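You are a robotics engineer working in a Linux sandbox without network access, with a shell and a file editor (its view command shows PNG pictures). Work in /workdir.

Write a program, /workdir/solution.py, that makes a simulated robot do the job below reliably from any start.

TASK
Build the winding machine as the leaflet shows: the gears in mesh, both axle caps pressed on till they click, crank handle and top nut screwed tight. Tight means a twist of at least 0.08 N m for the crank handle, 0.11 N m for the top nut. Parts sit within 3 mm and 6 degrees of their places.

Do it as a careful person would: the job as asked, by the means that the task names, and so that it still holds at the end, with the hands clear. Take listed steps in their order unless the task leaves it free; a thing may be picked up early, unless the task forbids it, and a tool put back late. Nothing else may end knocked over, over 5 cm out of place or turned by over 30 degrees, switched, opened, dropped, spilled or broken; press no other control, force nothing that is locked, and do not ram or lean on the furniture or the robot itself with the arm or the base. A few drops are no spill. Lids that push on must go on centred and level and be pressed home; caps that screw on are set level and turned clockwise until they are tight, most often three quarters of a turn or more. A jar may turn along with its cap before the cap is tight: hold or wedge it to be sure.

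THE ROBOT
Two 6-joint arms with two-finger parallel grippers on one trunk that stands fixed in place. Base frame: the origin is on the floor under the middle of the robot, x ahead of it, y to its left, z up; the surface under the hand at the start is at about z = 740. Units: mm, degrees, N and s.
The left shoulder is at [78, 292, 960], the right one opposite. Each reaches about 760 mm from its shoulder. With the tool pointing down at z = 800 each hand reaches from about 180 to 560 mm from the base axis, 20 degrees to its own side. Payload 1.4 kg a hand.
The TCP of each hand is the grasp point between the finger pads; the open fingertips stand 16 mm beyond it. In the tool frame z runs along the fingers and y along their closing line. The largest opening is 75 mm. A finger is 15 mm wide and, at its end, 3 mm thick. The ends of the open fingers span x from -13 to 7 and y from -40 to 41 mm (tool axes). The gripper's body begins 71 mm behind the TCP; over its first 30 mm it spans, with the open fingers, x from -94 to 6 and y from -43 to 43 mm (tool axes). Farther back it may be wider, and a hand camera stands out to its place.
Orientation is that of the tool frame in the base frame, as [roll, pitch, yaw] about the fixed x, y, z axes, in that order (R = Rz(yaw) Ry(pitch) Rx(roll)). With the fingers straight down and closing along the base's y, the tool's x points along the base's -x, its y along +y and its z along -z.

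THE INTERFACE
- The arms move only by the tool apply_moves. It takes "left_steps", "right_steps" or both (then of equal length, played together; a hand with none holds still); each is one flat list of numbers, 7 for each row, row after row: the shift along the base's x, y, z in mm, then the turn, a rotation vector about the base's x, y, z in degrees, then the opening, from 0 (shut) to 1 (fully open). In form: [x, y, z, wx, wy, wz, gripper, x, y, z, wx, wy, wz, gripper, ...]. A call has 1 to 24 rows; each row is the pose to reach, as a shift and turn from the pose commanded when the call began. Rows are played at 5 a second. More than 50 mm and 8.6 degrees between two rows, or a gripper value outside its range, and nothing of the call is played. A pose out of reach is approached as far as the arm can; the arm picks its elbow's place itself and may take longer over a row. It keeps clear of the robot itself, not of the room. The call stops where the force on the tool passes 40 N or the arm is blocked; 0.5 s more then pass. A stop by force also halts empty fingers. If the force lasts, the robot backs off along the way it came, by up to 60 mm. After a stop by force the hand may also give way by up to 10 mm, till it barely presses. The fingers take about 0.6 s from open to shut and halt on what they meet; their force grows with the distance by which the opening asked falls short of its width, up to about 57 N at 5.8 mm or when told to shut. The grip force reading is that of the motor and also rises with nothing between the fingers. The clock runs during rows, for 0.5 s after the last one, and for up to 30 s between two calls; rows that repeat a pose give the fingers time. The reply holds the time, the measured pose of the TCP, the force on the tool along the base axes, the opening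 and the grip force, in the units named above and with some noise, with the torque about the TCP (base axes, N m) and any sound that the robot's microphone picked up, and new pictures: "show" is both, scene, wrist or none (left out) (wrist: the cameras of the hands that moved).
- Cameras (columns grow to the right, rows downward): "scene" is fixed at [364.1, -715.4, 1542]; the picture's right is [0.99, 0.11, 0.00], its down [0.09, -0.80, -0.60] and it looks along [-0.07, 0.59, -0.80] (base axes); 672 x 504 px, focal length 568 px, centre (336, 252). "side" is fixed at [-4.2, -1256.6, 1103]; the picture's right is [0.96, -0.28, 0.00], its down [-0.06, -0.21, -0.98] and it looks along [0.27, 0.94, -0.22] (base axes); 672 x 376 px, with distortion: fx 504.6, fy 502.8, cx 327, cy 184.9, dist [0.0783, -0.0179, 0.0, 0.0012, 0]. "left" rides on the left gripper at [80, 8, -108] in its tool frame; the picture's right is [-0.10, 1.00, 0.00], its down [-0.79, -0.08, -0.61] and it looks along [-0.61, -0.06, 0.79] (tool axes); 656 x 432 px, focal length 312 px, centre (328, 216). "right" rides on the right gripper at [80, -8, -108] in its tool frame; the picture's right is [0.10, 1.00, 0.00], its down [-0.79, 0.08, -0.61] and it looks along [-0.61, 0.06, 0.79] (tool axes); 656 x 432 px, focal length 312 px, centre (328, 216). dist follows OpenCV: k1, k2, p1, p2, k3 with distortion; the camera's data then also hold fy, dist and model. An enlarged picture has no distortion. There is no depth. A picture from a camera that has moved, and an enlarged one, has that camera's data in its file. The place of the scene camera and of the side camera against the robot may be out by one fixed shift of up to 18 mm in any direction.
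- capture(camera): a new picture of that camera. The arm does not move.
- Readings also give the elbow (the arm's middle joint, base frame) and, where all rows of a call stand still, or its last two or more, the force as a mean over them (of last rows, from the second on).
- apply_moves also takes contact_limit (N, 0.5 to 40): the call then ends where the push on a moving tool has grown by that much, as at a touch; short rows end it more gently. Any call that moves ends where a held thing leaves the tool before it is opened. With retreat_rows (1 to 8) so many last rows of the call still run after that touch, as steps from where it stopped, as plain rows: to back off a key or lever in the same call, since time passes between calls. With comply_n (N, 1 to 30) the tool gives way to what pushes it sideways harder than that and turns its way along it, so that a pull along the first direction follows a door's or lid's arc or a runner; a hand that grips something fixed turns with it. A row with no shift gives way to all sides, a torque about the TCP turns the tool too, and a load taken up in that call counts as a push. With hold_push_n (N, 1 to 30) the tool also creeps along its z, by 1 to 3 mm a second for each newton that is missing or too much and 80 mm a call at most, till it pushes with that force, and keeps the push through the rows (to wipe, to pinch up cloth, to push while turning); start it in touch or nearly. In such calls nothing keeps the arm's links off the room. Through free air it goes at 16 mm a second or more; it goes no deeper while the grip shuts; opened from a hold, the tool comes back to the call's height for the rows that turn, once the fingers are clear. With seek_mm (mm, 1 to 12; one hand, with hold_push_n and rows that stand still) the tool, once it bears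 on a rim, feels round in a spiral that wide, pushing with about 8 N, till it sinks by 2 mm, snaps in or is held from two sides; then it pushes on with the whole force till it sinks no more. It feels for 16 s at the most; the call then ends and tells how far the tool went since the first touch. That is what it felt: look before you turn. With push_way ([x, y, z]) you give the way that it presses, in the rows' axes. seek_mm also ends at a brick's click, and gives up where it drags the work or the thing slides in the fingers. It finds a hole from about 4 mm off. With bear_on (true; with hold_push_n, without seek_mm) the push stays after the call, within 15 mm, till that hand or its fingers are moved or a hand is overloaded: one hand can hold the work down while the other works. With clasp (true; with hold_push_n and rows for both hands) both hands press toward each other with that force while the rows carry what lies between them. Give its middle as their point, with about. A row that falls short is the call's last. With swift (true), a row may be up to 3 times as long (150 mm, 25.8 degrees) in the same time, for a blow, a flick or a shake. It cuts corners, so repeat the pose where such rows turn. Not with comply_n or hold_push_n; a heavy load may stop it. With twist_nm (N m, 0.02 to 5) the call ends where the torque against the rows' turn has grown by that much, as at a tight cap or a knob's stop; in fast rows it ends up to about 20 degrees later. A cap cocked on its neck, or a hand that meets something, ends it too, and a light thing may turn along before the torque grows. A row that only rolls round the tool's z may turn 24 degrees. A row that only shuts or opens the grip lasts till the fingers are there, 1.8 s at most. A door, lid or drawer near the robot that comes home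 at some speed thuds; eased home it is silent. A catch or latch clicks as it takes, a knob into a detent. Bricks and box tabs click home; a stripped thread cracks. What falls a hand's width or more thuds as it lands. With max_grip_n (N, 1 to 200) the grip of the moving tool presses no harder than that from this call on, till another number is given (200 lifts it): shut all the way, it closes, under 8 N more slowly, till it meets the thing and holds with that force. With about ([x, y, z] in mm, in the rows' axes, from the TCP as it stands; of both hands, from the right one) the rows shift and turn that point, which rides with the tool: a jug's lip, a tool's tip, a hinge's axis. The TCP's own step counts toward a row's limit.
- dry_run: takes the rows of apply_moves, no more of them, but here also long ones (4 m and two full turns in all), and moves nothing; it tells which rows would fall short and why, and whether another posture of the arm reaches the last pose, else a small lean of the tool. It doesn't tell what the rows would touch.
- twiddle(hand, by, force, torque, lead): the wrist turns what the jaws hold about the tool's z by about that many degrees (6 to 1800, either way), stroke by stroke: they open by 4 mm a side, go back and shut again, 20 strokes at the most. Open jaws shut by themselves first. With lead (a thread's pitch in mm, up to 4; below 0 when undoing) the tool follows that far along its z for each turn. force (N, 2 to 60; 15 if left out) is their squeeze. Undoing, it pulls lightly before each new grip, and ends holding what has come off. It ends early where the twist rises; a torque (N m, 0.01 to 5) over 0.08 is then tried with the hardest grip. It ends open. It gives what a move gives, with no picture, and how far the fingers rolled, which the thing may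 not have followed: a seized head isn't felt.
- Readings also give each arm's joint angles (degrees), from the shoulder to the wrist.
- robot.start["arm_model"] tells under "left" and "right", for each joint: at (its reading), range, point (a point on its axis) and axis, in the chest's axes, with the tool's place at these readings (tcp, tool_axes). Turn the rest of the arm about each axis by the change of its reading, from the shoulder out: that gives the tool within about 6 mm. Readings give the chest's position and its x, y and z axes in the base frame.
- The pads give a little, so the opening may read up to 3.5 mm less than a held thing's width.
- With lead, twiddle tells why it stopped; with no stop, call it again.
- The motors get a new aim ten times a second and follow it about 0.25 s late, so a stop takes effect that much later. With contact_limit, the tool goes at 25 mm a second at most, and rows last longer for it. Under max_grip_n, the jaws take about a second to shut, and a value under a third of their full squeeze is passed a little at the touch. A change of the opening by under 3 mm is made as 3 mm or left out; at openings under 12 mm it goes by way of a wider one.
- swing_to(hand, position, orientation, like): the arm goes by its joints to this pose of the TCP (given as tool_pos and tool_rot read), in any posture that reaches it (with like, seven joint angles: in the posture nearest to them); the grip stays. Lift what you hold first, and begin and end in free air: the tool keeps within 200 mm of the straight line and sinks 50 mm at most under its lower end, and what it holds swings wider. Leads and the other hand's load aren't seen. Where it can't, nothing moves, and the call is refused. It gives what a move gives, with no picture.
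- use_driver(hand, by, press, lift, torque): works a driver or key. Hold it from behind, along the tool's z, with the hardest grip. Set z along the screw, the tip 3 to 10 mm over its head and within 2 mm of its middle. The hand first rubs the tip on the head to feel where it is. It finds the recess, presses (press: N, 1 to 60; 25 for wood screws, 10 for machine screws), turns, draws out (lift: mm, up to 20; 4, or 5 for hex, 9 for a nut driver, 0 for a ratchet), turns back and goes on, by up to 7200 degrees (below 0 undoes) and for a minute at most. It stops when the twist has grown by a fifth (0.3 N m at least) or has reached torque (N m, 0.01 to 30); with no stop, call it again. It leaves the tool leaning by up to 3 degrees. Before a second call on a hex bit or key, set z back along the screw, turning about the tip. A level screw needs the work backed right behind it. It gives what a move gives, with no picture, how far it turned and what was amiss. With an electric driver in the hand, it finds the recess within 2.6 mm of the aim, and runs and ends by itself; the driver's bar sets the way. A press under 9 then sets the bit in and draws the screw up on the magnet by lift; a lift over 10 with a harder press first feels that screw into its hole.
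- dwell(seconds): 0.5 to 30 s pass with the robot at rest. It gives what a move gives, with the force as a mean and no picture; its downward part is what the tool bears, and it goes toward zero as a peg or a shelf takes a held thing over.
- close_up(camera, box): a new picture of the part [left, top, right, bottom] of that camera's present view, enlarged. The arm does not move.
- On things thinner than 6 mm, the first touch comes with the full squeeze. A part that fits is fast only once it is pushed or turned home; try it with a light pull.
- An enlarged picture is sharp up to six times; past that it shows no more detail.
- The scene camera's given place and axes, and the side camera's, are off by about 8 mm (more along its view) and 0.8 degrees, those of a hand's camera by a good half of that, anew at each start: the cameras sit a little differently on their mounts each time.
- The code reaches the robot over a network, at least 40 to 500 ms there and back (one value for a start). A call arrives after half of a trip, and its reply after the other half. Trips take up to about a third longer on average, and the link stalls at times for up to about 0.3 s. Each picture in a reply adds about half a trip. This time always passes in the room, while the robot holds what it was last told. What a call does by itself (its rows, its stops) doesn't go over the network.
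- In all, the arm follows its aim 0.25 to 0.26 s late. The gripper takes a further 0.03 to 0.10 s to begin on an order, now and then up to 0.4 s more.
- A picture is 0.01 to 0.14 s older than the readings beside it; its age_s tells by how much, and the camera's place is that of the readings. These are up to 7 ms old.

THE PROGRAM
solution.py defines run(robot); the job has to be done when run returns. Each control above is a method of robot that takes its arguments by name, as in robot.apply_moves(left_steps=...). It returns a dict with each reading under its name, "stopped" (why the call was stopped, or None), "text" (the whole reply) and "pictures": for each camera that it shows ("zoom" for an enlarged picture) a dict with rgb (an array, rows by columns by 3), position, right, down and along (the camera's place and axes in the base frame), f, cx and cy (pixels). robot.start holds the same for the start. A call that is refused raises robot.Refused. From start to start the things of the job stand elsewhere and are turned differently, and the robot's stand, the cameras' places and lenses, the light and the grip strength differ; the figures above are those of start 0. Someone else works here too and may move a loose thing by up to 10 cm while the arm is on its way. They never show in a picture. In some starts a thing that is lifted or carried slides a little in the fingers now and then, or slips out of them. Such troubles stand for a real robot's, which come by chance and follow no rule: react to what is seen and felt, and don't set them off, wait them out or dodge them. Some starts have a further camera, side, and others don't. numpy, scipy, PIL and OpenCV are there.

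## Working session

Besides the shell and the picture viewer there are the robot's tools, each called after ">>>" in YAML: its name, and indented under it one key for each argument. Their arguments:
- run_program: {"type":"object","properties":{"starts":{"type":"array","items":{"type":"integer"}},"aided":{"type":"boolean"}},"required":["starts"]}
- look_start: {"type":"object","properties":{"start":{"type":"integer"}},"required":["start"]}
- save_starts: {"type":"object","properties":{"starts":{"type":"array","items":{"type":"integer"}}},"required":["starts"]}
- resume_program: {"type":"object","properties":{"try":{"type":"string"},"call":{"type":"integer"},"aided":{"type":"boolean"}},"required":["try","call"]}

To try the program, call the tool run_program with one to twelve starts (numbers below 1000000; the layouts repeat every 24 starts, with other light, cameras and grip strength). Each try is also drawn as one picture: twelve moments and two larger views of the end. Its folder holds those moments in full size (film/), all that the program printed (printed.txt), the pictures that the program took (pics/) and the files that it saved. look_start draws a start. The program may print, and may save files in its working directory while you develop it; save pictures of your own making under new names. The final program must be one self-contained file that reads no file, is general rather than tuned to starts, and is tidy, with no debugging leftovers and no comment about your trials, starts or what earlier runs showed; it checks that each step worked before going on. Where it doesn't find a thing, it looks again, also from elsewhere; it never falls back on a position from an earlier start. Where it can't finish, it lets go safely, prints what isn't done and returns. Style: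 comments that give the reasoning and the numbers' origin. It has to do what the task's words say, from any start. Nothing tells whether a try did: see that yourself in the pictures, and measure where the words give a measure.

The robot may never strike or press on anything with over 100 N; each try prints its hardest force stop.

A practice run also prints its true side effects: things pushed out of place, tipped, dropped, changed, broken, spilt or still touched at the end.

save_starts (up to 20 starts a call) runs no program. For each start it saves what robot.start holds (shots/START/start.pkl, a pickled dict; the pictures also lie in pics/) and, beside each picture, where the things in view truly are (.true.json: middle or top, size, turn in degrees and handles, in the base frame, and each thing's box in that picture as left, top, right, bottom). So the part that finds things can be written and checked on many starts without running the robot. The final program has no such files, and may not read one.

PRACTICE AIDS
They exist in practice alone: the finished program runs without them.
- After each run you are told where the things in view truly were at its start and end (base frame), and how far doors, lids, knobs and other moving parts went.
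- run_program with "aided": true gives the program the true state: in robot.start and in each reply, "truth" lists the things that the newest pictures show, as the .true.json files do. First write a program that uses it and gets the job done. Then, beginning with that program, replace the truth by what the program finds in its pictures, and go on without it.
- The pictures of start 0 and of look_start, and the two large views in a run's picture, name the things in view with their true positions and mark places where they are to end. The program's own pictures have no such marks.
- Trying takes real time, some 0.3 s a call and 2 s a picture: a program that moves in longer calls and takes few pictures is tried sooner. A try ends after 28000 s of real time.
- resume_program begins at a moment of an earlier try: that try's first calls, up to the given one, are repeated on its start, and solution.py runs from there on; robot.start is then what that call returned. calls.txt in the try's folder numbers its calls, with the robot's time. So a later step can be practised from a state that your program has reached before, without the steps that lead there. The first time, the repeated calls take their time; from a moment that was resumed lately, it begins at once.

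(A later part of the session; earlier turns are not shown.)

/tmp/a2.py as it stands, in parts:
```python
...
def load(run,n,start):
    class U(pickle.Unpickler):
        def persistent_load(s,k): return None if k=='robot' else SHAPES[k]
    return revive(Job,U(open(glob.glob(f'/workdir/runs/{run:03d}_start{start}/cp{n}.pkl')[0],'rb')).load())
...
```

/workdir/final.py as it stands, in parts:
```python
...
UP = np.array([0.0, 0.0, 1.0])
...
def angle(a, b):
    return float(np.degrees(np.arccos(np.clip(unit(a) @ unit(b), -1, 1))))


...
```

```bash
cd /workdir; cat src/c_world.py src/d_arm.py
```

```text
from b_shape import *

# ---------------------------------------------------------------- what is known about arms and things


class Belief:
    """One Kalman filter over both arms' errors and the poses of all things. The arms' readings are some
    degrees off, so each sighting of a thing that stands still also calibrates the arm that saw it."""

    def __init__(self):
        self.P = np.zeros((0, 0))
        self.members = []

    def enrol(self, member, sigma):
        n, k = len(self.P), len(sigma)
        self.P = np.pad(self.P, (0, k))
        self.P[n:, n:] = np.diag(np.square(sigma))
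        self.members.append(member)
        return slice(n, n + k)

    def transform(self, at, rows, noise):
        """Makes the errors at this place a linear mix of all present errors, plus new noise."""
        self.P[at] = rows @ self.P
        self.P[:, at] = self.P @ rows.T
        self.P[at, at] += noise

    def learn(self, J, prior, shift, posterior):
        """Takes in that the quantity J x, known to within prior, was found shifted and known better."""
        gain = self.P @ J.T @ np.linalg.inv(prior)
        self.P -= gain @ (prior - posterior) @ gain.T
        self.P = (self.P + self.P.T) / 2
        step = gain @ shift
        for m in self.members:
            m.correct(step[m.at])


def carried(turn, lever):
    """How a nudge in axes turned by turn, about a pivot at -lever from a point, moves that point."""
    J = np.kron(np.eye(2), turn)
    J[:3, 3:] = np.radians(np.cross(turn.T, lever)).T
    return J


class Thing:
    """A rigid thing that rests on the table (no parent), on another thing, or in a hand."""

    def __init__(self, belief, name, shape):
        self.belief, self.name, self.shape = belief, name, shape
        self.parent, self.local, self.known = None, pose(), False
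        self.at = belief and belief.enrol(self, np.zeros(6))

    @property
    def pose(self):
        return self.local if self.parent is None else self.parent.pose @ self.local

    @property
    def mid(self):
        return apply(self.pose, self.shape.mid)

    def correct(self, step):
        self.local = nudge(self.local, step, apply(self.local, self.shape.mid))

    def slopes(self, point):
        """How all errors in the filter shift a point that rides on this thing, and turn it."""
        if self.parent is None:
            J, frame = np.zeros((6, len(self.belief.P))), np.eye(3)
        else:
            J, frame = self.parent.slopes(point), self.parent.pose[:3, :3]
        J[:, self.at] += carried(frame, point - self.mid)
        return J

    def put(self, local, cov, parent=None):
        """Starts afresh from this pose in the parent's frame."""
        self.parent, self.local, self.known = parent, local, True
        self.belief.transform(self.at, np.zeros((6, len(self.belief.P))), cov)

    def hand_to(self, parent, cov):
        """From now on it moves with another parent; cov is how far it may shift in the change."""
        T, J = self.pose, self.slopes(self.mid)
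        if parent is not None:
            J = np.kron(np.eye(2), parent.pose[:3, :3].T) @ (J - parent.slopes(self.mid))
            T = inv(parent.pose) @ T
        self.parent, self.local = parent, T
        self.belief.transform(self.at, J, cov)

    def equate(self, twin):
        """Takes in that another thing's pose, found apart from this one's, is the same."""
        J, floor = self.slopes(self.mid) - twin.slopes(self.mid), spread(0.5, 0.1)
        self.belief.learn(J, J @ self.belief.P @ J.T + floor, gap6(twin.pose, self.pose, self.shape.mid), floor)

    def loosen(self, cov):
        self.belief.P[self.at, self.at] += cov

    def seen_from(self, camera):
        """Its pose in the camera's frame, that pose's slopes and its covariance. The added floor is what
        edges can't tell: above all its distance, which follows from an outline that is 0.13 mm in doubt."""
        mid, T = self.mid, inv(camera.pose) @ self.pose
        J = np.kron(np.eye(2), camera.pose[:3, :3].T) @ (self.slopes(mid) - camera.slopes(mid))
        sight = apply(T, self.shape.mid)
        floor = spread(0.08, 0.08 + 3 / self.shape.radius)
        floor[:3, :3] += np.outer(sight, sight) * (0.002 + 0.13 / self.shape.radius) ** 2
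        return T, J, J @ self.belief.P @ J.T + floor

from c_world import *

# ---------------------------------------------------------------- moving one arm

# A joint trails its command by [1, load, direction, direction * |load|] . weights (degrees; load in N m).
# These are the weights that friction usually gives, and how far each move's end may teach them to differ.
LAG = np.c_[np.zeros((6, 2)), [0.58, 0.42, 0.67, 1.0, 0.98, 1.0], [0, 0.14, 0.1, 0, 0, 0]]
LAG_RANGE = np.array([0.4, 0.25, 0.45, 0.15])
# Behind its motor a joint bends (degrees per N m) and has play (degrees to each side).
BENDING = np.array([0, 0.09, 0.16, 0.7, 0.8, 0])
PLAY = np.array([0.16, 0.08, 0.08, 0.08, 0.08, 0.08])
WANDER = np.array([0.06, 0.07, 0.07, 0.09, 0.09, 0.09])  # what this model leaves unexplained, degrees
STIFFNESS = np.radians([80, 80, 80, 10, 10, 10])  # N m per degree between command and joint
PAD = np.array([0, 0, 9.0])  # the point between the pads that takes a part, 6.5 mm from the fingertips


class Stopped(Trouble):
    """The robot ended a move by itself."""


def gravity_torques(hand, q):
    """N m on each joint from upper arm, forearm, wrist and hand, taken as 0.5, 0.7, 0.35 and 0.9 kg."""
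    T, points, axes = links(hand, q)
    centres = np.array([(points[1] + points[2]) / 2, (points[2] + points[3]) / 2, points[4], apply(T, [-44, 0, -105])])
    kg = np.array([0.5, 0.7, 0.35, 0.9])
    return np.array([-0.00981 * kg[n:] @ np.cross(centres[n:] - p, UP) @ a
                     for n, p, a in zip((0, 0, 1, 2, 3, 3), points, axes)])


def camera_pose(data):
    u, _, v = np.linalg.svd(np.array([data["right"], data["down"], data["along"]]).T)
    return pose(data["position"], u @ v)


class Arm:
    def __init__(self, robot, hand, belief):
        self.robot, self.hand, self.belief = robot, hand, belief
        # Errors: six joint offsets, bendings, plays and wanders, and the shoulder's place.
        self.errors = np.r_[np.zeros(6), BENDING, PLAY, np.zeros(9)]
        self.at = belief.enrol(self, np.r_[0.7, 1.2, 1.2, 2.5, 2, 2, 0.4 * BENDING, 0.4 * PLAY, WANDER, 0, 0, 0])
        self.way, self.q, self.clicked, self.pushing, self.watching = np.zeros(6), None, False, 0.0, False
        self.failed = []  # how the tool was turned in those of its grasps that led to trouble in this step
        # Over the table the TCP is read right to some millimetres, which ties the shoulder to the joints' errors.
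        usual = tool([380, 250 * SIDE[hand], 850])
        undo = -jacobian(hand, ik(hand, usual), usual[:3, 3])[:3] @ self.error_terms(ik(hand, usual))
        self.errors[24:] = undo @ self.errors[:24]
        belief.transform(slice(self.at.stop - 3, self.at.stop), undo @ np.eye(len(belief.P))[self.at][:24],
                         np.eye(3) * 5 ** 2)
        self.fingers = Thing(belief, "fingers", Fingers())
        self.fingers.put(pose(), spread(0, 0), self)
        self.note(robot.start)
        self.aim, self.opening, self.synced, self.held = fk(hand, self.q), 1.0, False, None
        self.mount = inv(self.reading(robot.start)) @ camera_pose(robot.start["pictures"][hand])
        self.camera = Thing(belief, "camera", Fingers())
        self.camera.put(self.mount, spread(4, 0.5), self)
        self.lag = LAG.copy()
        self.lag_cov = np.tile(np.diag([0.1, 0.05, 0.15, 0.04]) ** 2, (6, 1, 1))
        self.kick = np.full((6, 2), 1.5)

    # -- where it is

    def reading(self, reply):
        R = Rotation.from_euler("xyz", reply[self.hand + "_tool_rot"], degrees=True).as_matrix()
        return pose(reply[self.hand + "_tool_pos"], R)

    def note(self, reply):
        """Takes the joint angles from a reply, sharpened by the tool's position, which has finer digits."""
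        q, T = np.delete(reply[self.hand + "_joint angles"], 2), self.reading(reply)
        J = jacobian(self.hand, q, T[:3, 3]) / np.array([0.1] * 3 + [0.05] * 3)[:, None]
        miss = gap6(T, fk(self.hand, q)) / np.array([0.1] * 3 + [0.05] * 3)
        self.arrive(q + np.linalg.solve(J.T @ J + np.eye(6) / 0.05 ** 2, J.T @ miss))
        self.fingers.shape.gap = self.gap = reply[self.hand + "_finger_gap"]
        sounds = [line for line in reply["text"].splitlines() if "heard" in line]
        self.clicked |= any("snap" in line or "click" in line for line in sounds)
        self.reply = reply

    def arrive(self, q):
        """The wander of the joints is forgotten over some 25 degrees of travel."""
        moved = np.zeros(6) if self.q is None else q - self.q
        self.q, self.way = q, np.clip(self.way + moved / PLAY * (np.abs(moved) > 0.05), -1, 1)
        keep = np.exp(-np.linalg.norm(moved) / 25)
        at = slice(self.at.start + 18, self.at.start + 24)
        self.errors[18:24] *= keep
        self.belief.transform(at, keep * np.eye(len(self.belief.P))[at], np.diag((1 - keep ** 2) * WANDER ** 2))
        self.correct(0)

    def error_terms(self, q):
        return np.hstack([np.eye(6), np.diag(gravity_torques(self.hand, q)), np.diag(-self.way), np.eye(6)])

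    def true_pose(self, q):
        return pose(self.errors[24:]) @ fk(self.hand, q + self.error_terms(q) @ self.errors[:24])

    def joints_for(self, T):
        q = true = ik(self.hand, pose(-self.errors[24:]) @ T)
        for _ in range(2):
            q = true - self.error_terms(q) @ self.errors[:24]
        return q

    def solve(self, Ts):
        """The same for a stack of poses, with the arm taken to sag as it does now."""
        return ik(self.hand, pose(-self.errors[24:]) @ Ts) - self.error_terms(self.q) @ self.errors[:24]

    def correct(self, step):
        self.errors = self.errors + step
        self.pose = self.true_pose(self.q)

    def slopes(self, point):
        J, terms = np.zeros((6, len(self.belief.P))), self.error_terms(self.q)
        J[:, self.at] = np.c_[jacobian(self.hand, self.q + terms @ self.errors[:24], point) @ terms, np.eye(6, 3)]
        return J

    # -- commands

    def send(self, commands, opening=None, **options):
        """Plays joint commands, a row each; steps too long for a row are split."""
        self.opening = self.opening if opening is None else float(np.clip(opening, 0, 1))
        poses = [self.aim]
        for q in commands:
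            T, last = fk(self.hand, np.clip(q, LOW - [0, 0, 5, 0, 0, 0], HIGH)), poses[-1]
            step = gap6(T, last)
            n = int(max(np.linalg.norm(step[:3]) / 48, np.linalg.norm(step[3:]) / 8.3)) + 1
            poses += [between(last, T, (i + 1) / n) for i in range(n)]
        for i in range(1, len(poses), 24):
            rows = [float(x) for T in poses[i:i + 24] for x in (*gap6(T, self.aim), self.opening)]
            reply = self.robot.apply_moves(**{self.hand + "_steps": rows}, **options)
            self.aim = poses[i:i + 24][-1]
            self.heed(reply)

    def heed(self, reply):
        self.note(reply)
        if reply["stopped"]:
            self.sync()
            raise Stopped(f"the {self.hand} arm was {reply['stopped'].split(';')[0]}")

    def sync(self, q=None):
        """Rows count from the commanded pose, which a stop or the robot's own pressing leaves some 15 mm in
        doubt. Only swing_to sets it outright; a swing to where the arm is doesn't move it."""
        self.aim = fk(self.hand, self.command(np.clip(self.q if q is None else q, LOW + 2, HIGH - 2)))
        self.synced, self.pushing = False, 0.0
        with contextlib.suppress(self.robot.Refused):
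            self.note(self.robot.swing_to(
                hand=self.hand, position=self.aim[:3, 3].tolist(),
                orientation=Rotation.from_matrix(self.aim[:3, :3]).as_euler("xyz", degrees=True).tolist()))
            self.synced = True

    def lag_terms(self, q, direction):
        load = gravity_torques(self.hand, q)
        return np.c_[np.ones(6), load, direction + 0 * load, direction * np.abs(load)]

    def command(self, q, direction=0.0):
        """The command that holds the joints at q: mid-way in their friction, or just pulling them along."""
        return q + (self.lag_terms(q, direction) * self.lag).sum(1)

    def follow(self, path, free=True, extra=0.0, relax=True, **options):
        """Takes the joints along the path, a row for each point, leading each by its friction."""
        direction, run, commands, last = np.zeros(6), np.zeros(6), [], self.q
        for q in path:
            direction = np.clip(direction + (q - last) / 0.15, -1, 1)
            run = np.where(run * (q - last) < 0, 0, run) + q - last
            commands.append(self.command(q, direction) + extra)
            last = q
        self.send(commands + commands[-1:] + [self.command(last) + extra] * relax, **options)
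        short = np.linalg.norm(gap6(fk(self.hand, last), fk(self.hand, self.q)) * [1, 1, 1, 3, 3, 3])
        if short > 25:
            self.sync()
            raise Stopped(f"the {self.hand} arm fell {short:.0f} mm short")
        if free and self.synced:
            for j, terms in enumerate(self.lag_terms(last, direction)):
                if abs(run[j]) > 0.8:
                    C = self.lag_cov[j] + np.diag([0.02, 0.003, 0.02, 0.003]) ** 2
                    gain = C @ terms / (terms @ C @ terms + 0.16 ** 2)
                    # An unnoticed touch must not pass for friction, hence the limits.
                    miss = np.clip(last[j] - self.q[j], -0.6, 0.6)
                    self.lag[j] = np.clip(self.lag[j] + gain * miss, LAG[j] - LAG_RANGE, LAG[j] + LAG_RANGE)
                    self.lag_cov[j] = C - np.outer(gain, terms @ C)

    @staticmethod
    def eased(steps):
        """Shares of a way for about this many full steps, with a slow start and a slower end."""
        n = int(np.ceil(1.4 * steps)) + 2
        return np.sin(np.pi / 2 * np.arange(1, n + 1) / n) ** 2

    def travel(self, q, pace):
        """Straight in joint space; pace is in mm a row."""
        step = gap6(fk(self.hand, q), fk(self.hand, self.q))
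        steps = max(np.linalg.norm(step[:3]), 5.5 * np.linalg.norm(step[3:])) / pace
        self.follow([self.q + t * (q - self.q) for t in self.eased(steps)])

    def line(self, T, pace=12.0, about=(0, 0, 0), **how):
        """Takes a point of the tool frame along a straight line."""
        A, B = self.pose @ pose(about), T @ pose(about)
        step = gap6(B, A)
        steps = max(np.linalg.norm(step[:3]), 3 * np.linalg.norm(step[3:])) / pace
        poses = [between(A, B, t) @ inv(pose(about)) for t in self.eased(steps)]
        self.follow([self.joints_for(P) for P in poses], **how)

    def rise(self, mm, pace=8.0):
        """Straight up, or as far as the arm reaches."""
        heights = np.linspace(0, mm, int(mm / 5) + 2)
        reached = np.cumprod(leeway(self.solve(np.array([raised(self.pose, z) for z in heights[1:]]))) > -3)
        self.line(raised(self.pose, heights[reached.sum()]), pace, PAD, free=False)

    def dipped(self, T, mm, point=(0, 0, 0)):
        """T after the shoulder alone has lowered this point of the tool by mm."""
        q = self.joints_for(T)
        q[1] -= mm / jacobian(self.hand, q, apply(T, point))[2, 1]
        return self.true_pose(q)

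    def dip(self, mm, point=(0, 0, 0), tolerance=1.0):
        """Lowers by the shoulder alone. The other joints stay stuck in their friction, so the aim holds."""
        shoulder, lever = np.eye(6)[1], jacobian(self.hand, self.q, apply(self.pose, point))[2, 1]
        goal, lead = self.q[1] - mm / lever, 0.0
        for _ in range(3):
            step = goal - self.q[1]
            if step * np.sign(mm) * -lever < tolerance:
                break
            path = [self.q + t * step * shoulder for t in self.eased(abs(step * lever) / 2.5)]
            self.follow(path, False, lead * shoulder)
            lead += 0.6 * (goal - self.q[1])

    def trim(self, T, point=(0, 0, 0), tolerance=0.3, rolling=False):
        """Brings a point of the tool onto the arc along which the shoulder will take it to its place in T.
        A stuck joint jumps 0.4 degrees once it breaks loose, so the light wrist joints are given kicks of
        one row instead: beyond about 1.5 times their friction they move 0.45 degrees per degree more."""
        joints = [3, 4, 5] if rolling else [3, 4]
        for _ in range(6):
            miss, J = gap6(T, self.pose, point), jacobian(self.hand, self.q, apply(self.pose, point))
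            rows = [0, 1, 2, 5] if rolling else [0, 1, 2]
            A = J[np.ix_(rows, joints + [1])]
            want = np.linalg.solve(A.T @ A + 0.02 * np.eye(len(rows)), A.T @ miss[rows])[:-1]
            off = np.abs(want) * np.maximum(np.linalg.norm(J[:3, joints], axis=0), 0.7)
            if np.linalg.norm(off) < tolerance:
                break
            if np.abs(want).max() > 4:
                raise Trouble(f"the {self.hand} arm is far off its aim")
            if np.abs(want).max() > 0.8:
                self.follow([self.q + np.eye(6)[joints].T @ want * t for t in (0.5, 0.8, 1)])
                continue
            active = [(j, w) for j, w, o in zip(joints, want, off) if o > 0.55 * tolerance]
            before, rest = self.q, self.command(self.q)
            friction, kick = self.command(self.q, 1.0) - rest, np.zeros(6)
            for j, w in active:
                kick[j] = np.sign(w) * (self.kick[j, int(w > 0)] * friction[j] + 0.85 * abs(w) / 0.45)
            self.send([rest, rest + kick, rest])
            for j, w in active:
                short = 0.85 * abs(w) - np.sign(w) * (self.q[j] - before[j])
                side = j, int(w > 0)
                self.kick[side] = np.clip(self.kick[side] + np.clip(0.6 * short / friction[j], -0.15, 0.15), 1.2, 1.8)

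    def grip(self, gap, newtons=200.0):
        """A row that does nothing else lasts until the fingers have arrived."""
        self.opening = float(np.clip(gap / 75, 0, 1))
        self.heed(self.robot.apply_moves(**{self.hand + "_steps": [0.0] * 6 + [self.opening]}, max_grip_n=newtons))

    def loosen(self, square_degrees):
        """Contact bends the arm behind its motors by an amount that no reading shows."""
        at = slice(self.at.start + 18, self.at.start + 24)
        self.belief.P[at, at] += square_degrees * np.diag([0.5, 0.5, 0.7, 1, 1, 1]) ** 2

    def pull(self, T, point):
        """The level force at a point of the tool that has bent the two soft wrist joints away from the pose T.
        Their friction, worth up to 2 N, comes on top of it."""
        levers = np.degrees(jacobian(self.hand, self.q, apply(self.pose, point))[:2, 3:5]) / 1000
        return np.r_[np.linalg.lstsq(levers.T, (STIFFNESS * (self.q - self.joints_for(T)))[3:5], rcond=0.2)[0], 0]

    def push(self, q, point, newtons):
        """Presses down at a point of the tool, which at the joint angles q just bears on the work. Each joint
        is led by what that force would bend it, so that the point neither slides nor tips. Beyond 11 degrees
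        of lead the robot takes the arm for blocked, so its own pressing adds the rest. sync has to follow."""
        torque = -np.degrees(jacobian(self.hand, q, apply(fk(self.hand, q), point))[2]) / 1000
        lead = torque * (1 / STIFFNESS + BENDING)
        hold, led = self.command(q, np.clip(torque / 0.05, -1, 1)), min(newtons, 8.8 / np.abs(lead).max())
        if led > self.pushing:
            self.send([hold + lead * n for n in np.r_[np.linspace(self.pushing, led, 5)[1:], led]])
            self.pushing = led
        if newtons > led + 2:
            self.note(self.robot.apply_moves(**{self.hand + "_steps": ([0.0] * 6 + [self.opening]) * 10},
                                             hold_push_n=min(newtons + 4, 30), push_way=[0, 0, -1]))

    def rub(self, point, newtons, roll):
        """Bears with 2 N on a point of the tool while the wrist wipes it to and fro in all directions with
        a force too small to shift the base, and rolls by up to these degrees. A part on its opening's rim slips in."""
        q = self.q
        levers = np.degrees(jacobian(self.hand, q, apply(self.pose, point))[:3]) / 1000
        # Periods (in rows) that share no measure, so that the wipes take all directions in turn.
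        waves = np.sin(2 * np.pi * np.arange(46)[:, None] / [7, 9.7, 15])
        wipes = np.c_[0 * waves, newtons * waves[:, :2] @ levers[:2, 3:5], roll * STIFFNESS[5] * waves[:, 2]]
        bearing = -2.0 * levers[2]
        self.send([self.command(q, np.clip(np.r_[bearing[:3], wipe[3:]] / 0.05, -1, 1))
                   + (bearing + wipe) * (1 / STIFFNESS + BENDING) for wipe in wipes])
        self.send([self.command(self.q)])

    def turn(self, axis, G, start, end, **how):
        """Takes the grasp G round the z axis of a pose, some 8 degrees a row, with a soft start and end."""
        shares = np.cumsum([0.4] + [1] * int(abs(end - start) / 8) + [0.4])
        self.follow([self.joints_for(axis @ spin(start + (end - start) * s / shares[-1]) @ G) for s in shares], **how)

    def picture(self, box=(0, 0, 656, 432)):
        data = self.robot.close_up(camera=self.hand, box=[float(x) for x in box])["pictures"]["zoom"]
        self.arrive((self.q + ik(self.hand, camera_pose(data) @ inv(self.mount))) / 2)
        return Picture(data)
```

```bash
cd /workdir; cat src/b_shape.py | sed -n 150,289p; cat > /tmp/a1.py <<'E'
import sys;sys.path.insert(0,'/workdir/dev')
from rig import *
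L=pickle.load(open('/workdir/runs/059_start116/log.pkl','rb'))
for e in L:
    if e['name']=='winding core': print(e['n'],e['hand'],'W',e['W'][:3,3],'tilt',angle(e['W'][:3,2],UP).round(1),'cam',e['cam'][:3,3],'q',e['q'],round(e['score'],2))
E
python3 /tmp/a1.py; python3 - <<'E'
import sys;sys.path.insert(0,'/workdir/dev')
from tr import things
import glob
print(glob.glob('/workdir/shots/*')[:40])
E
grep -i core runs/059_start116/printed.txt | head; ls runs/059_start116 | grep -v jpg
```

```text
    def skin(self):
        """Points a few millimetres apart all over it, for telling how near the hand comes."""
        if self._skin is None:
            step = float(np.clip(self.radius / 10, 3, 7))
            grid = np.stack(np.meshgrid(*[np.linspace(a, b, int((b - a) / step) + 2) for a, b in
                                          zip(self.lo, self.hi)]), -1).reshape(-1, 3)
            grid = grid[self.inside(grid, -0.3)]
            bare = ~(self.inside(grid + UP * step) & self.inside(grid - UP * step))
            sides = [p for s in self.solids for eye in ([1e3, 0, 0], [0, 1e3, 0])
                     for p, _ in s.edges(np.array(eye), step)]
            P = np.vstack([grid[bare]] + sides)
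            self._skin = P[np.unique(np.rint(P / step * 1.5), axis=0, return_index=True)[1]]
        return self._skin

    def hides(self, P, eye):
        k, Q = sight_lines(P, eye, self.lo, self.hi, np.linspace(0.05, 1, 28) ** 1.8)
        k[k] = self.inside(Q).any(1)
        return k

    def edges(self, eye, step):
        P, V = map(np.vstack, zip(*[e for s in self.solids for e in s.edges(eye, step)]))
        seen = ~self.hides(P, eye)
        return P[seen], V[seen]


class Fingers:
    """The fingers as their own camera sees them: a chain of edges in the tool frame, for a shut hand."""
    chain = np.array([(7.18, 17.53, -40), (6.27, 7.28, -13.31), (5.78, 2.73, 14.13), (5.78, 0, 14.13),
                      (1.27, 0, 14.17), (-4.94, 0, 14.04), (-16.07, 0, 1.6), (-46.15, 0, -45)])
    mid, radius, period = np.zeros(3), 60.0, 360

    def __init__(self):
        self.gap = 75.0

    def hides(self, P, eye):
        k, Q = sight_lines(P, eye, np.array([-100, -65, -85]), np.array([10, 65, 18]), np.linspace(0.01, 1, 40) ** 1.5)
        k[k] = (hand_distance(Q, self.gap) < 0.8).any(1)
        return k

    def edges(self, eye, step):
        P, V = [], []
        for side in (1, -1):
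            chain = (self.chain + [0, self.gap / 2, 0]) * [1, side, 1]
            for a, b in zip(chain, chain[1:]):
                t = np.linspace(0.12, 0.88, max(2, int(np.linalg.norm(b - a) / step)))[:, None]
                P.append(a + (b - a) * t)
                V.append(unit(b - a) + 0 * t)
        return np.vstack(P), np.vstack(V)


def rect(a, b):
    return [(a / 2, -b / 2), (a / 2, b / 2), (-a / 2, b / 2), (-a / 2, -b / 2)]


# ---------------------------------------------------------------- fitting a shape to a picture's edges

class Picture:
    def __init__(self, data):
        self.rgb, self.f = data["rgb"], data["f"]
        self.centre = np.array([data["cx"], data["cy"]]) - 0.5
        self.size = np.array(self.rgb.shape[1::-1])
        self.blurred = {}

    def pixels(self, P):
        return self.centre + self.f * P[..., :2] / np.maximum(P[..., 2:], 1)

    def shows(self, P):
        u = self.pixels(P)
        return (P[:, 2] > 30) & np.all((u > 3) & (u < self.size - 4), 1)

    def smooth(self, sigma):
        """Brightness and two colour differences; wood on green differs more in colour than in brightness."""
        if sigma not in self.blurred:
            mix = np.array([[0.33, 0.34, 0.33], [1.5, -1.5, 0], [0.5, 0.5, -1]], np.float32)
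            self.blurred[sigma] = cv2.transform(cv2.GaussianBlur(self.rgb.astype(np.float32), (0, 0), sigma), mix)
        return self.blurred[sigma]

    def edges_near(self, u, normal, reach):
        """The three strongest edges across each model edge: offsets in pixels, and contrasts."""
        sigma = 0.7 if reach < 7 else 1.2 if reach < 16 else 2.2
        n = np.ceil(1.5 * reach / sigma) + 1
        d = np.arange(-n, n + 1) * sigma / 1.5
        along, v = np.c_[normal[:, 1], -normal[:, 0]] * sigma * 2, 0
        for k in (-1, 0, 1):
            g = ((u + k * along)[:, None] + d[None, :, None] * normal[:, None]).astype(np.float32)
            v = v + cv2.remap(self.smooth(sigma), g[..., 0], g[..., 1], cv2.INTER_CUBIC,
                              borderMode=cv2.BORDER_REPLICATE) / 3
        slope = np.linalg.norm(v[:, 2:] - v[:, :-2], axis=2) / (v[..., :1].mean(1) + 15)
        a, b, c = slope[:, :-2], slope[:, 1:-1], slope[:, 2:]
        peak = np.where((b > a) & (b >= c), b, 0)
        offset = d[2:-2] + sigma / 1.5 * np.clip(0.5 * (a - c) / np.minimum(a - 2 * b + c, -1e-6), -0.5, 0.5)
        best = np.argsort(-peak, 1)[:, :3]
        return np.take_along_axis(offset, best, 1), np.take_along_axis(peak, best, 1)


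def visible_edges(shape, T, pic, others=(), spacing=7):
    """Edge points and their directions in the camera's frame; others are (shape, pose) that may hide them."""
    depth = max(60, apply(T, shape.mid)[2])
    P, V = shape.edges(inv(T)[:3, 3], max(0.7, spacing * depth / pic.f))
    P, V = apply(T, P), V @ T[:3, :3].T
    k = pic.shows(P)
    for other, where in others:
        back = inv(where)
        k[k] = ~other.hides(apply(back, P[k]), back[:3, 3])
    return P[k], V[k]


def edge_slopes(pic, P, V, pivot):
    """The edges' normals in the picture, and their pixels along these per mm and degree of a nudge."""
    t = V[:, :2] - P[:, :2] * V[:, 2:] / P[:, 2:]
    normal = np.c_[-t[:, 1], t[:, 0]] / (np.linalg.norm(t, axis=1)[:, None] + 1e-9)
    g = pic.f / P[:, 2:] * np.c_[normal, -(normal * P[:, :2]).sum(1) / P[:, 2]]
    return normal, np.c_[g, np.radians(np.cross(P - pivot, g))]


def fit(shape, T, pic, expected, cov, others=(), reaches=(6, 3, 1.5, 0.8)):
    """Refines T, a pose in the camera's frame, searching ever less far (mm) for the edges.
    Gives the pose, the share of the edges that were found, its covariance and the edge points' count."""
    info = np.linalg.inv(cov)
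    for mm in reaches:
        pivot = apply(T, shape.mid)
        P, V = visible_edges(shape, T, pic, others)
        if len(P) < 12:
            return T, 0.0, cov, len(P)
        normal, J = edge_slopes(pic, P, V, pivot)
        reach = float(np.clip(mm * pic.f / np.median(P[:, 2]), 2.5, 45))
        offset, contrast = pic.edges_near(pic.pixels(P), normal, reach)
        # A contrast of 0.035 is about twice the pictures' grain.
        trust = contrast ** 2 / (contrast ** 2 + 0.035 ** 2) * (1 + contrast / (contrast[:, :1] + 1e-9)) / 2
        x, x0 = np.zeros(6), gap6(T, expected, shape.mid)
        for narrowing in (0.7, 0.5, 0.4, 0.3, 0.25, 0.2, 0.2):
            s = max(narrowing * reach, 0.6)
            w = trust * np.exp(-0.5 * ((offset - (J @ x)[:, None]) / s) ** 2)
            w = w / (w.sum(1)[:, None] + 0.15) / (2 * s) ** 2
            H = J.T @ (J * w.sum(1)[:, None]) + info
            x = np.linalg.solve(H, J.T @ (w * offset).sum(1) - info @ x0)
        T = nudge(T, x, pivot)
    miss = (offset - (J @ x)[:, None]) / max(0.9, 0.25 * reach)
    return T, float((trust * np.exp(-0.5 * miss ** 2)).max(1).mean()), np.linalg.inv(H), len(P)
['/workdir/shots/3', '/workdir/shots/8', '/workdir/shots/5', '/workdir/shots/17', '/workdir/shots/9', '/workdir/shots/2', '/workdir/shots/11', '/workdir/shots/13', '/workdir/shots/6', '/workdir/shots/14', '/workdir/shots/19', '/workdir/shots/7', '/workdir/shots/0', '/workdir/shots/10', '/workdir/shots/18', '/workdir/shots/15', '/workdir/shots/12', '/workdir/shots/16', '/workdir/shots/4', '/workdir/shots/1']
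EXC Trouble('the winding core could not be fitted') ['run:89', 'run:20', 'whole:70', 'build:140']
calls.txt
cp139.pkl
cp195.pkl
cp247.pkl
cp296.pkl
cp343.pkl
cp403.pkl
cp78.pkl
film
film.png
log.pkl
log.txt
pics
printed.txt
solution.pyTraceback (most recent call last):
  File "/tmp/a1.py", line 5, in <module>
    if e['name']=='winding core': print(e['n'],e['hand'],'W',e['W'][:3,3],'tilt',angle(e['W'][:3,2],UP).round(1),'cam',e['cam'][:3,3],'q',e['q'],round(e['score'],2))
                                                                                 ^^^^^^^^^^^^^^^^^^^^^^^^^^^^
AttributeError: 'float' object has no attribute 'round'
```

```bash
cd /workdir; sed -i "s/angle(e\['W'\]\[:3,2\],UP).round(1)/round(angle(e['W'][:3,2],UP),1)/" /tmp/a1.py; python3 /tmp/a1.py; cat src/k_job.py | sed -n 1,140p
```

```text
70 left W [553.95 269.78 747.26] tilt 0.4 cam [ 246.91  288.4  1033.43] q [ 19.09   0.58 113.57  57.93  87.3  -18.44] 0.49
411 left W [550.46 274.78 745.8 ] tilt 0.6 cam [384.02 344.52 989.14] q [ -0.99  23.79  88.84  44.46  81.93 -17.28] 0.6
415 left W [550.46 274.78 745.8 ] tilt 0.6 cam [534.9  418.93 844.77] q [-10.17  51.27  67.58  58.34  39.95 -87.82] 0.39
432 left W [549.95 274.83 745.58] tilt 0.7 cam [378.22 348.92 986.  ] q [ -1.59  22.97  90.84  43.73  81.73 -17.9 ] 0.6
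438 left W [549.95 274.83 745.58] tilt 0.7 cam [516.03 133.03 842.04] q [ 15.6   55.9   59.12  68.19 139.42 100.46] 0.38
454 left W [550.35 274.96 745.62] tilt 0.7 cam [378.61 350.11 987.2 ] q [ -1.72  22.97  90.52  44.06  81.62 -18.18] 0.62
458 left W [550.35 274.96 745.62] tilt 0.7 cam [508.39 412.21 846.23] q [ -9.76  42.93  82.85  39.5   41.06 -72.28] 0.41
474 left W [550.57 275.21 745.61] tilt 0.7 cam [377.56 349.5  986.02] q [ -1.68  22.93  90.91  43.89  81.67 -17.99] 0.61
480 left W [550.57 275.21 745.61] tilt 0.7 cam [515.38 134.14 840.25] q [ 15.53  55.82  59.66  67.96 139.53 100.79] 0.39
496 left W [549.98 274.66 745.58] tilt 0.7 cam [377.94 350.4  985.68] q [ -1.71  22.95  90.96  43.73  81.6  -18.3 ] 0.6
501 left W [549.98 274.66 745.58] tilt 0.7 cam [534.74 418.19 841.25] q [-10.13  51.79  67.4   58.97  39.64 -88.86] 0.4
517 left W [550.3  274.79 745.6 ] tilt 0.6 cam [378.72 349.75 985.48] q [ -1.68  22.87  91.    43.35  81.64 -18.01] 0.61
523 left W [550.3  274.79 745.6 ] tilt 0.6 cam [513.01 134.5  837.63] q [ 15.57  55.71  60.51  67.63 139.56 100.87] 0.39
539 left W [550.49 275.04 745.6 ] tilt 0.7 cam [377.89 348.93 985.87] q [ -1.52  22.86  91.02  43.67  81.64 -18.05] 0.61
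543 left W [550.49 275.04 745.6 ] tilt 0.7 cam [509.25 413.07 844.98] q [ -9.81  43.26  82.41  39.84  41.07 -72.64] 0.41
559 left W [550.49 274.56 745.65] tilt 0.7 cam [378.61 350.16 985.5 ] q [ -1.7   23.23  90.64  43.99  81.54 -18.22] 0.61
565 left W [550.49 274.56 745.65] tilt 0.7 cam [514.61 133.35 841.4 ] q [ 15.69  55.54  59.92  68.08 139.62 101.03] 0.39
581 left W [550.7  275.22 745.67] tilt 0.6 cam [379.32 348.52 985.13] q [ -1.44  23.24  90.69  43.65  81.8  -17.96] 0.6
586 left W [553.32 276.95 746.85] tilt 8.0 cam [560.65 418.24 844.84] q [  -9.86   61.17   48.89   78.43   40.58 -103.14] 0.43
590 left W [551.11 275.41 745.95] tilt 0.6 cam [381.04 348.06 984.18] q [ -1.44  24.23  89.74  44.46  81.74 -17.84] 0.61
595 left W [552.49 279.15 746.96] tilt 10.1 cam [558.22 419.67 843.47] q [ -10.02   60.51   50.78   76.49   40.66 -101.78] 0.43
599 left W [551.19 275.   746.01] tilt 0.7 cam [379.04 348.28 984.66] q [ -1.5   23.64  90.44  44.15  81.79 -17.81] 0.61
604 left W [551.19 275.   746.01] tilt 0.7 cam [555.19 417.59 845.34] q [  -9.83   58.83   53.24   74.35   40.31 -100.12] 0.4
from j_carry import *

# ---------------------------------------------------------------- the leaflet's steps

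TEETH = {SPINDLE: 12, IDLER: 16, LARGE: 36}
WASHER = DECK + 2  # the gears rest on washers
HOME = 2.0  # a part seen no higher than this over its seat is home; the task allows 3 mm
TURNED = spread((2, 2, 1), 0.2)  # how far a stroke may shift what it turns


def quarters(yaw):
    return np.where(yaw % 90, np.inf, 0)


class Steps(Carry):
    def on_base(self, x, z):
        return lambda: self.base.pose @ pose([x, 0, z])

    def on_spindle(self, z):
        return lambda: self.things["spindle gear"].pose @ pose([0, 0, z])

    def meshing(self, shape, x, mate):
        """The seat that is turned so that a tooth faces a gap of the mate, which lies toward -x."""
        def place():
            yaw = heading((inv(self.base.pose) @ mate.pose)[:3, 0])
            return self.on_base(x, WASHER)() @ spin(180 - (TEETH[mate.shape] * yaw + 180) / TEETH[shape])

        def awkward(yaw):
            """The crank's insert should end up well away from the spindle and within a hand's easy reach."""
            turn = np.radians(yaw)[..., None]
            P = apply(place(), CRANK * (np.cos(turn) * [1, 0, 0] + np.sin(turn) * [0, 1, 0]))
            stack = np.linalg.norm(P - self.on_base(TALL_X, WASHER)()[:3, 3], axis=-1)
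            reach = np.hypot(P[..., 0] - 60, np.abs(P[..., 1]) - 300)
            return sum((np.maximum(excess, 0) / 15) ** 2 for excess in (145 - stack, reach - 440, 320 - P[..., 0]))

        return Seat(place, (0, 20, 50), awkward if shape is LARGE else np.zeros_like, (-1, 0, 1))

    # -- parts that slide on; the heights are those of the openings over each seat

    def put_spindle(self, arm, seat):
        there = self.bring(arm, seat, 145)
        self.enter(arm, seat, 127.5, 6.5, near=there)
        self.ease(arm, seat, 118, guided=True)
        self.slide(arm, seat, (106, 85, 45))
        self.lower(arm, seat, 4)
        self.leave(arm, seat, 85)

    def put_gear(self, arm, seat):
        part, pitch = arm.held, 360 / TEETH[arm.held.shape]
        mate = self.things["idler gear" if part.shape is LARGE else "spindle gear"]
        self.bring(arm, seat, 52)
        self.check(arm, seat(), False)
        self.enter(arm, seat, 31.5, 6.5, pitch)
        self.ease(arm, seat, 22, guided=True)
        for miss in (0, 0.3, -0.3):
            def turned():
                return seat() @ spin(miss * pitch)

            self.lower(arm, turned, 13, pitch, pace=3)
            self.look(arm, mate, spread(0.1, (0.3, 0.3, 4)))
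            arm.trim(raised(self.fitted(arm, turned(), pitch, guided=True), 12), part.local[:3, 3], 0.3, rolling=True)
            if self.lower(arm, turned, 0, pitch, pace=3) < 6:
                break
        self.leave(arm, seat, 40)

    def put_plate(self, arm, seat):
        self.bring(arm, seat, 105)
        self.check(arm, seat(), False)
        self.enter(arm, seat, 27.4, 7, 90)
        self.lower(arm, seat, 5, 90, pace=4)
        self.leave(arm, seat, 85)

    def show_underside(self, arm):
        """Brings both hands where the other one's camera faces the held part's foot, 225 mm away."""
        part, other, scene = arm.held, self.other(arm), self.scene()
        ray, eye = other.mount[:3, :3] @ OVER_FINGERS, other.mount[:3, 3]
        facing = pose(R=tip_onto(ray, UP)) @ pose(-eye - 225 * ray)
        views = np.array([spin(side) @ pose(R=rot([tilt, 0, 0])) @ spin(roll) @ facing
                          for tilt in (10, 25) for side in YAWS[::6] for roll in YAWS[::3]])
        Ts = pose([0, 50 * SIDE[arm.hand], 30]) @ self.midair(arm)[:500]
        shows = Options(scene, arm, Ts, 75, (-30,), 3 * (1 + Ts[:, 2, 2]))
        looks = Options(scene, other, ((Ts @ part.local)[:, None] @ views).reshape(-1, 4, 4), 75, (-30,))

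        def cost(n):
            i = n // len(views)
            room = apart(arm, arm.solve(Ts[i]), other, other.solve(looks.Ts[n]))
            return shows.cost(i) + looks.cost(n) if room > 5 else np.inf

        n = cheapest(np.repeat(shows.rough, len(views)) + looks.rough, cost)[1]
        if n is None:
            raise Trouble(f"the underside of the {part.name} can't be shown in this grasp")
        self.go(arm, Ts[n // len(views)])
        self.see(arm, part, SLID)
        self.go(other, looks.Ts[n])

    def read_recess(self, arm):
        """The core is round outside; how its square recess is turned shows only from below."""
        part, other = arm.held, self.other(arm)
        self.show_underside(arm)
        pic, local, tries = self.zoom(other, apply(part.pose, CORE.corners), 15), part.local, []
        for yaw in range(0, 90, 10):
            part.put(local @ spin(yaw), spread(0.5, 4), arm)
            tries.append((self.match(other, pic, part).score, part.local))
        print('recess', np.round([t[0] for t in tries], 2))
        score, part.local = max(tries, key=lambda t: t[0])
        if score < min(t[0] for t in tries) + 0.05 or not self.measure(other, pic, part):
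            raise Trouble("the core's recess is not to be seen")
        self.park(other)

    def put_core(self, arm, seat):
        self.read_recess(arm)
        self.bring(arm, Seat(seat, seat.rises, quarters), 88)
        self.check(arm, seat(), False)
        self.enter(arm, seat, 71.2, 12, 90)
        # Behind the recess the axle's tip, and then its shoulder, has to find the bore.
        self.slide(arm, seat, (50, 40, 30, 22), 90, 3, False)
        self.enter(arm, seat, 11.4, 6, 90, guided=True)
        self.lower(arm, seat, 0, 90, pace=3)
        self.leave(arm, seat, 45)

    def put_guide(self, arm, seat):
        self.bring(arm, seat, 35)
        self.check(arm, seat(), False)
        self.enter(arm, seat, 15, 8, 180)
        # Where the hand reaches across the spindle, it lets the guide slide the rest of the way.
        if self.scene().distance(self.fitted(arm, seat(), 180), arm.gap + OPEN) > 3:
            self.lower(arm, seat, -1, 180, pace=3)
        # Only from 6 mm deep on does it stand by itself.
        self.ease(arm, seat, 9 + bite(arm.held), 180)
        self.leave(arm, seat, 50)

    # -- caps

    def hover(self, arm, seat, height):
        arm.line(raised(self.fitted(arm, seat()), height), about=PAD)
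        self.check(arm, seat(), False)

    def snap(self, arm, point):
        """Presses ever harder, short of the robot's 40 N stop, until a click is heard."""
        q = arm.q
```

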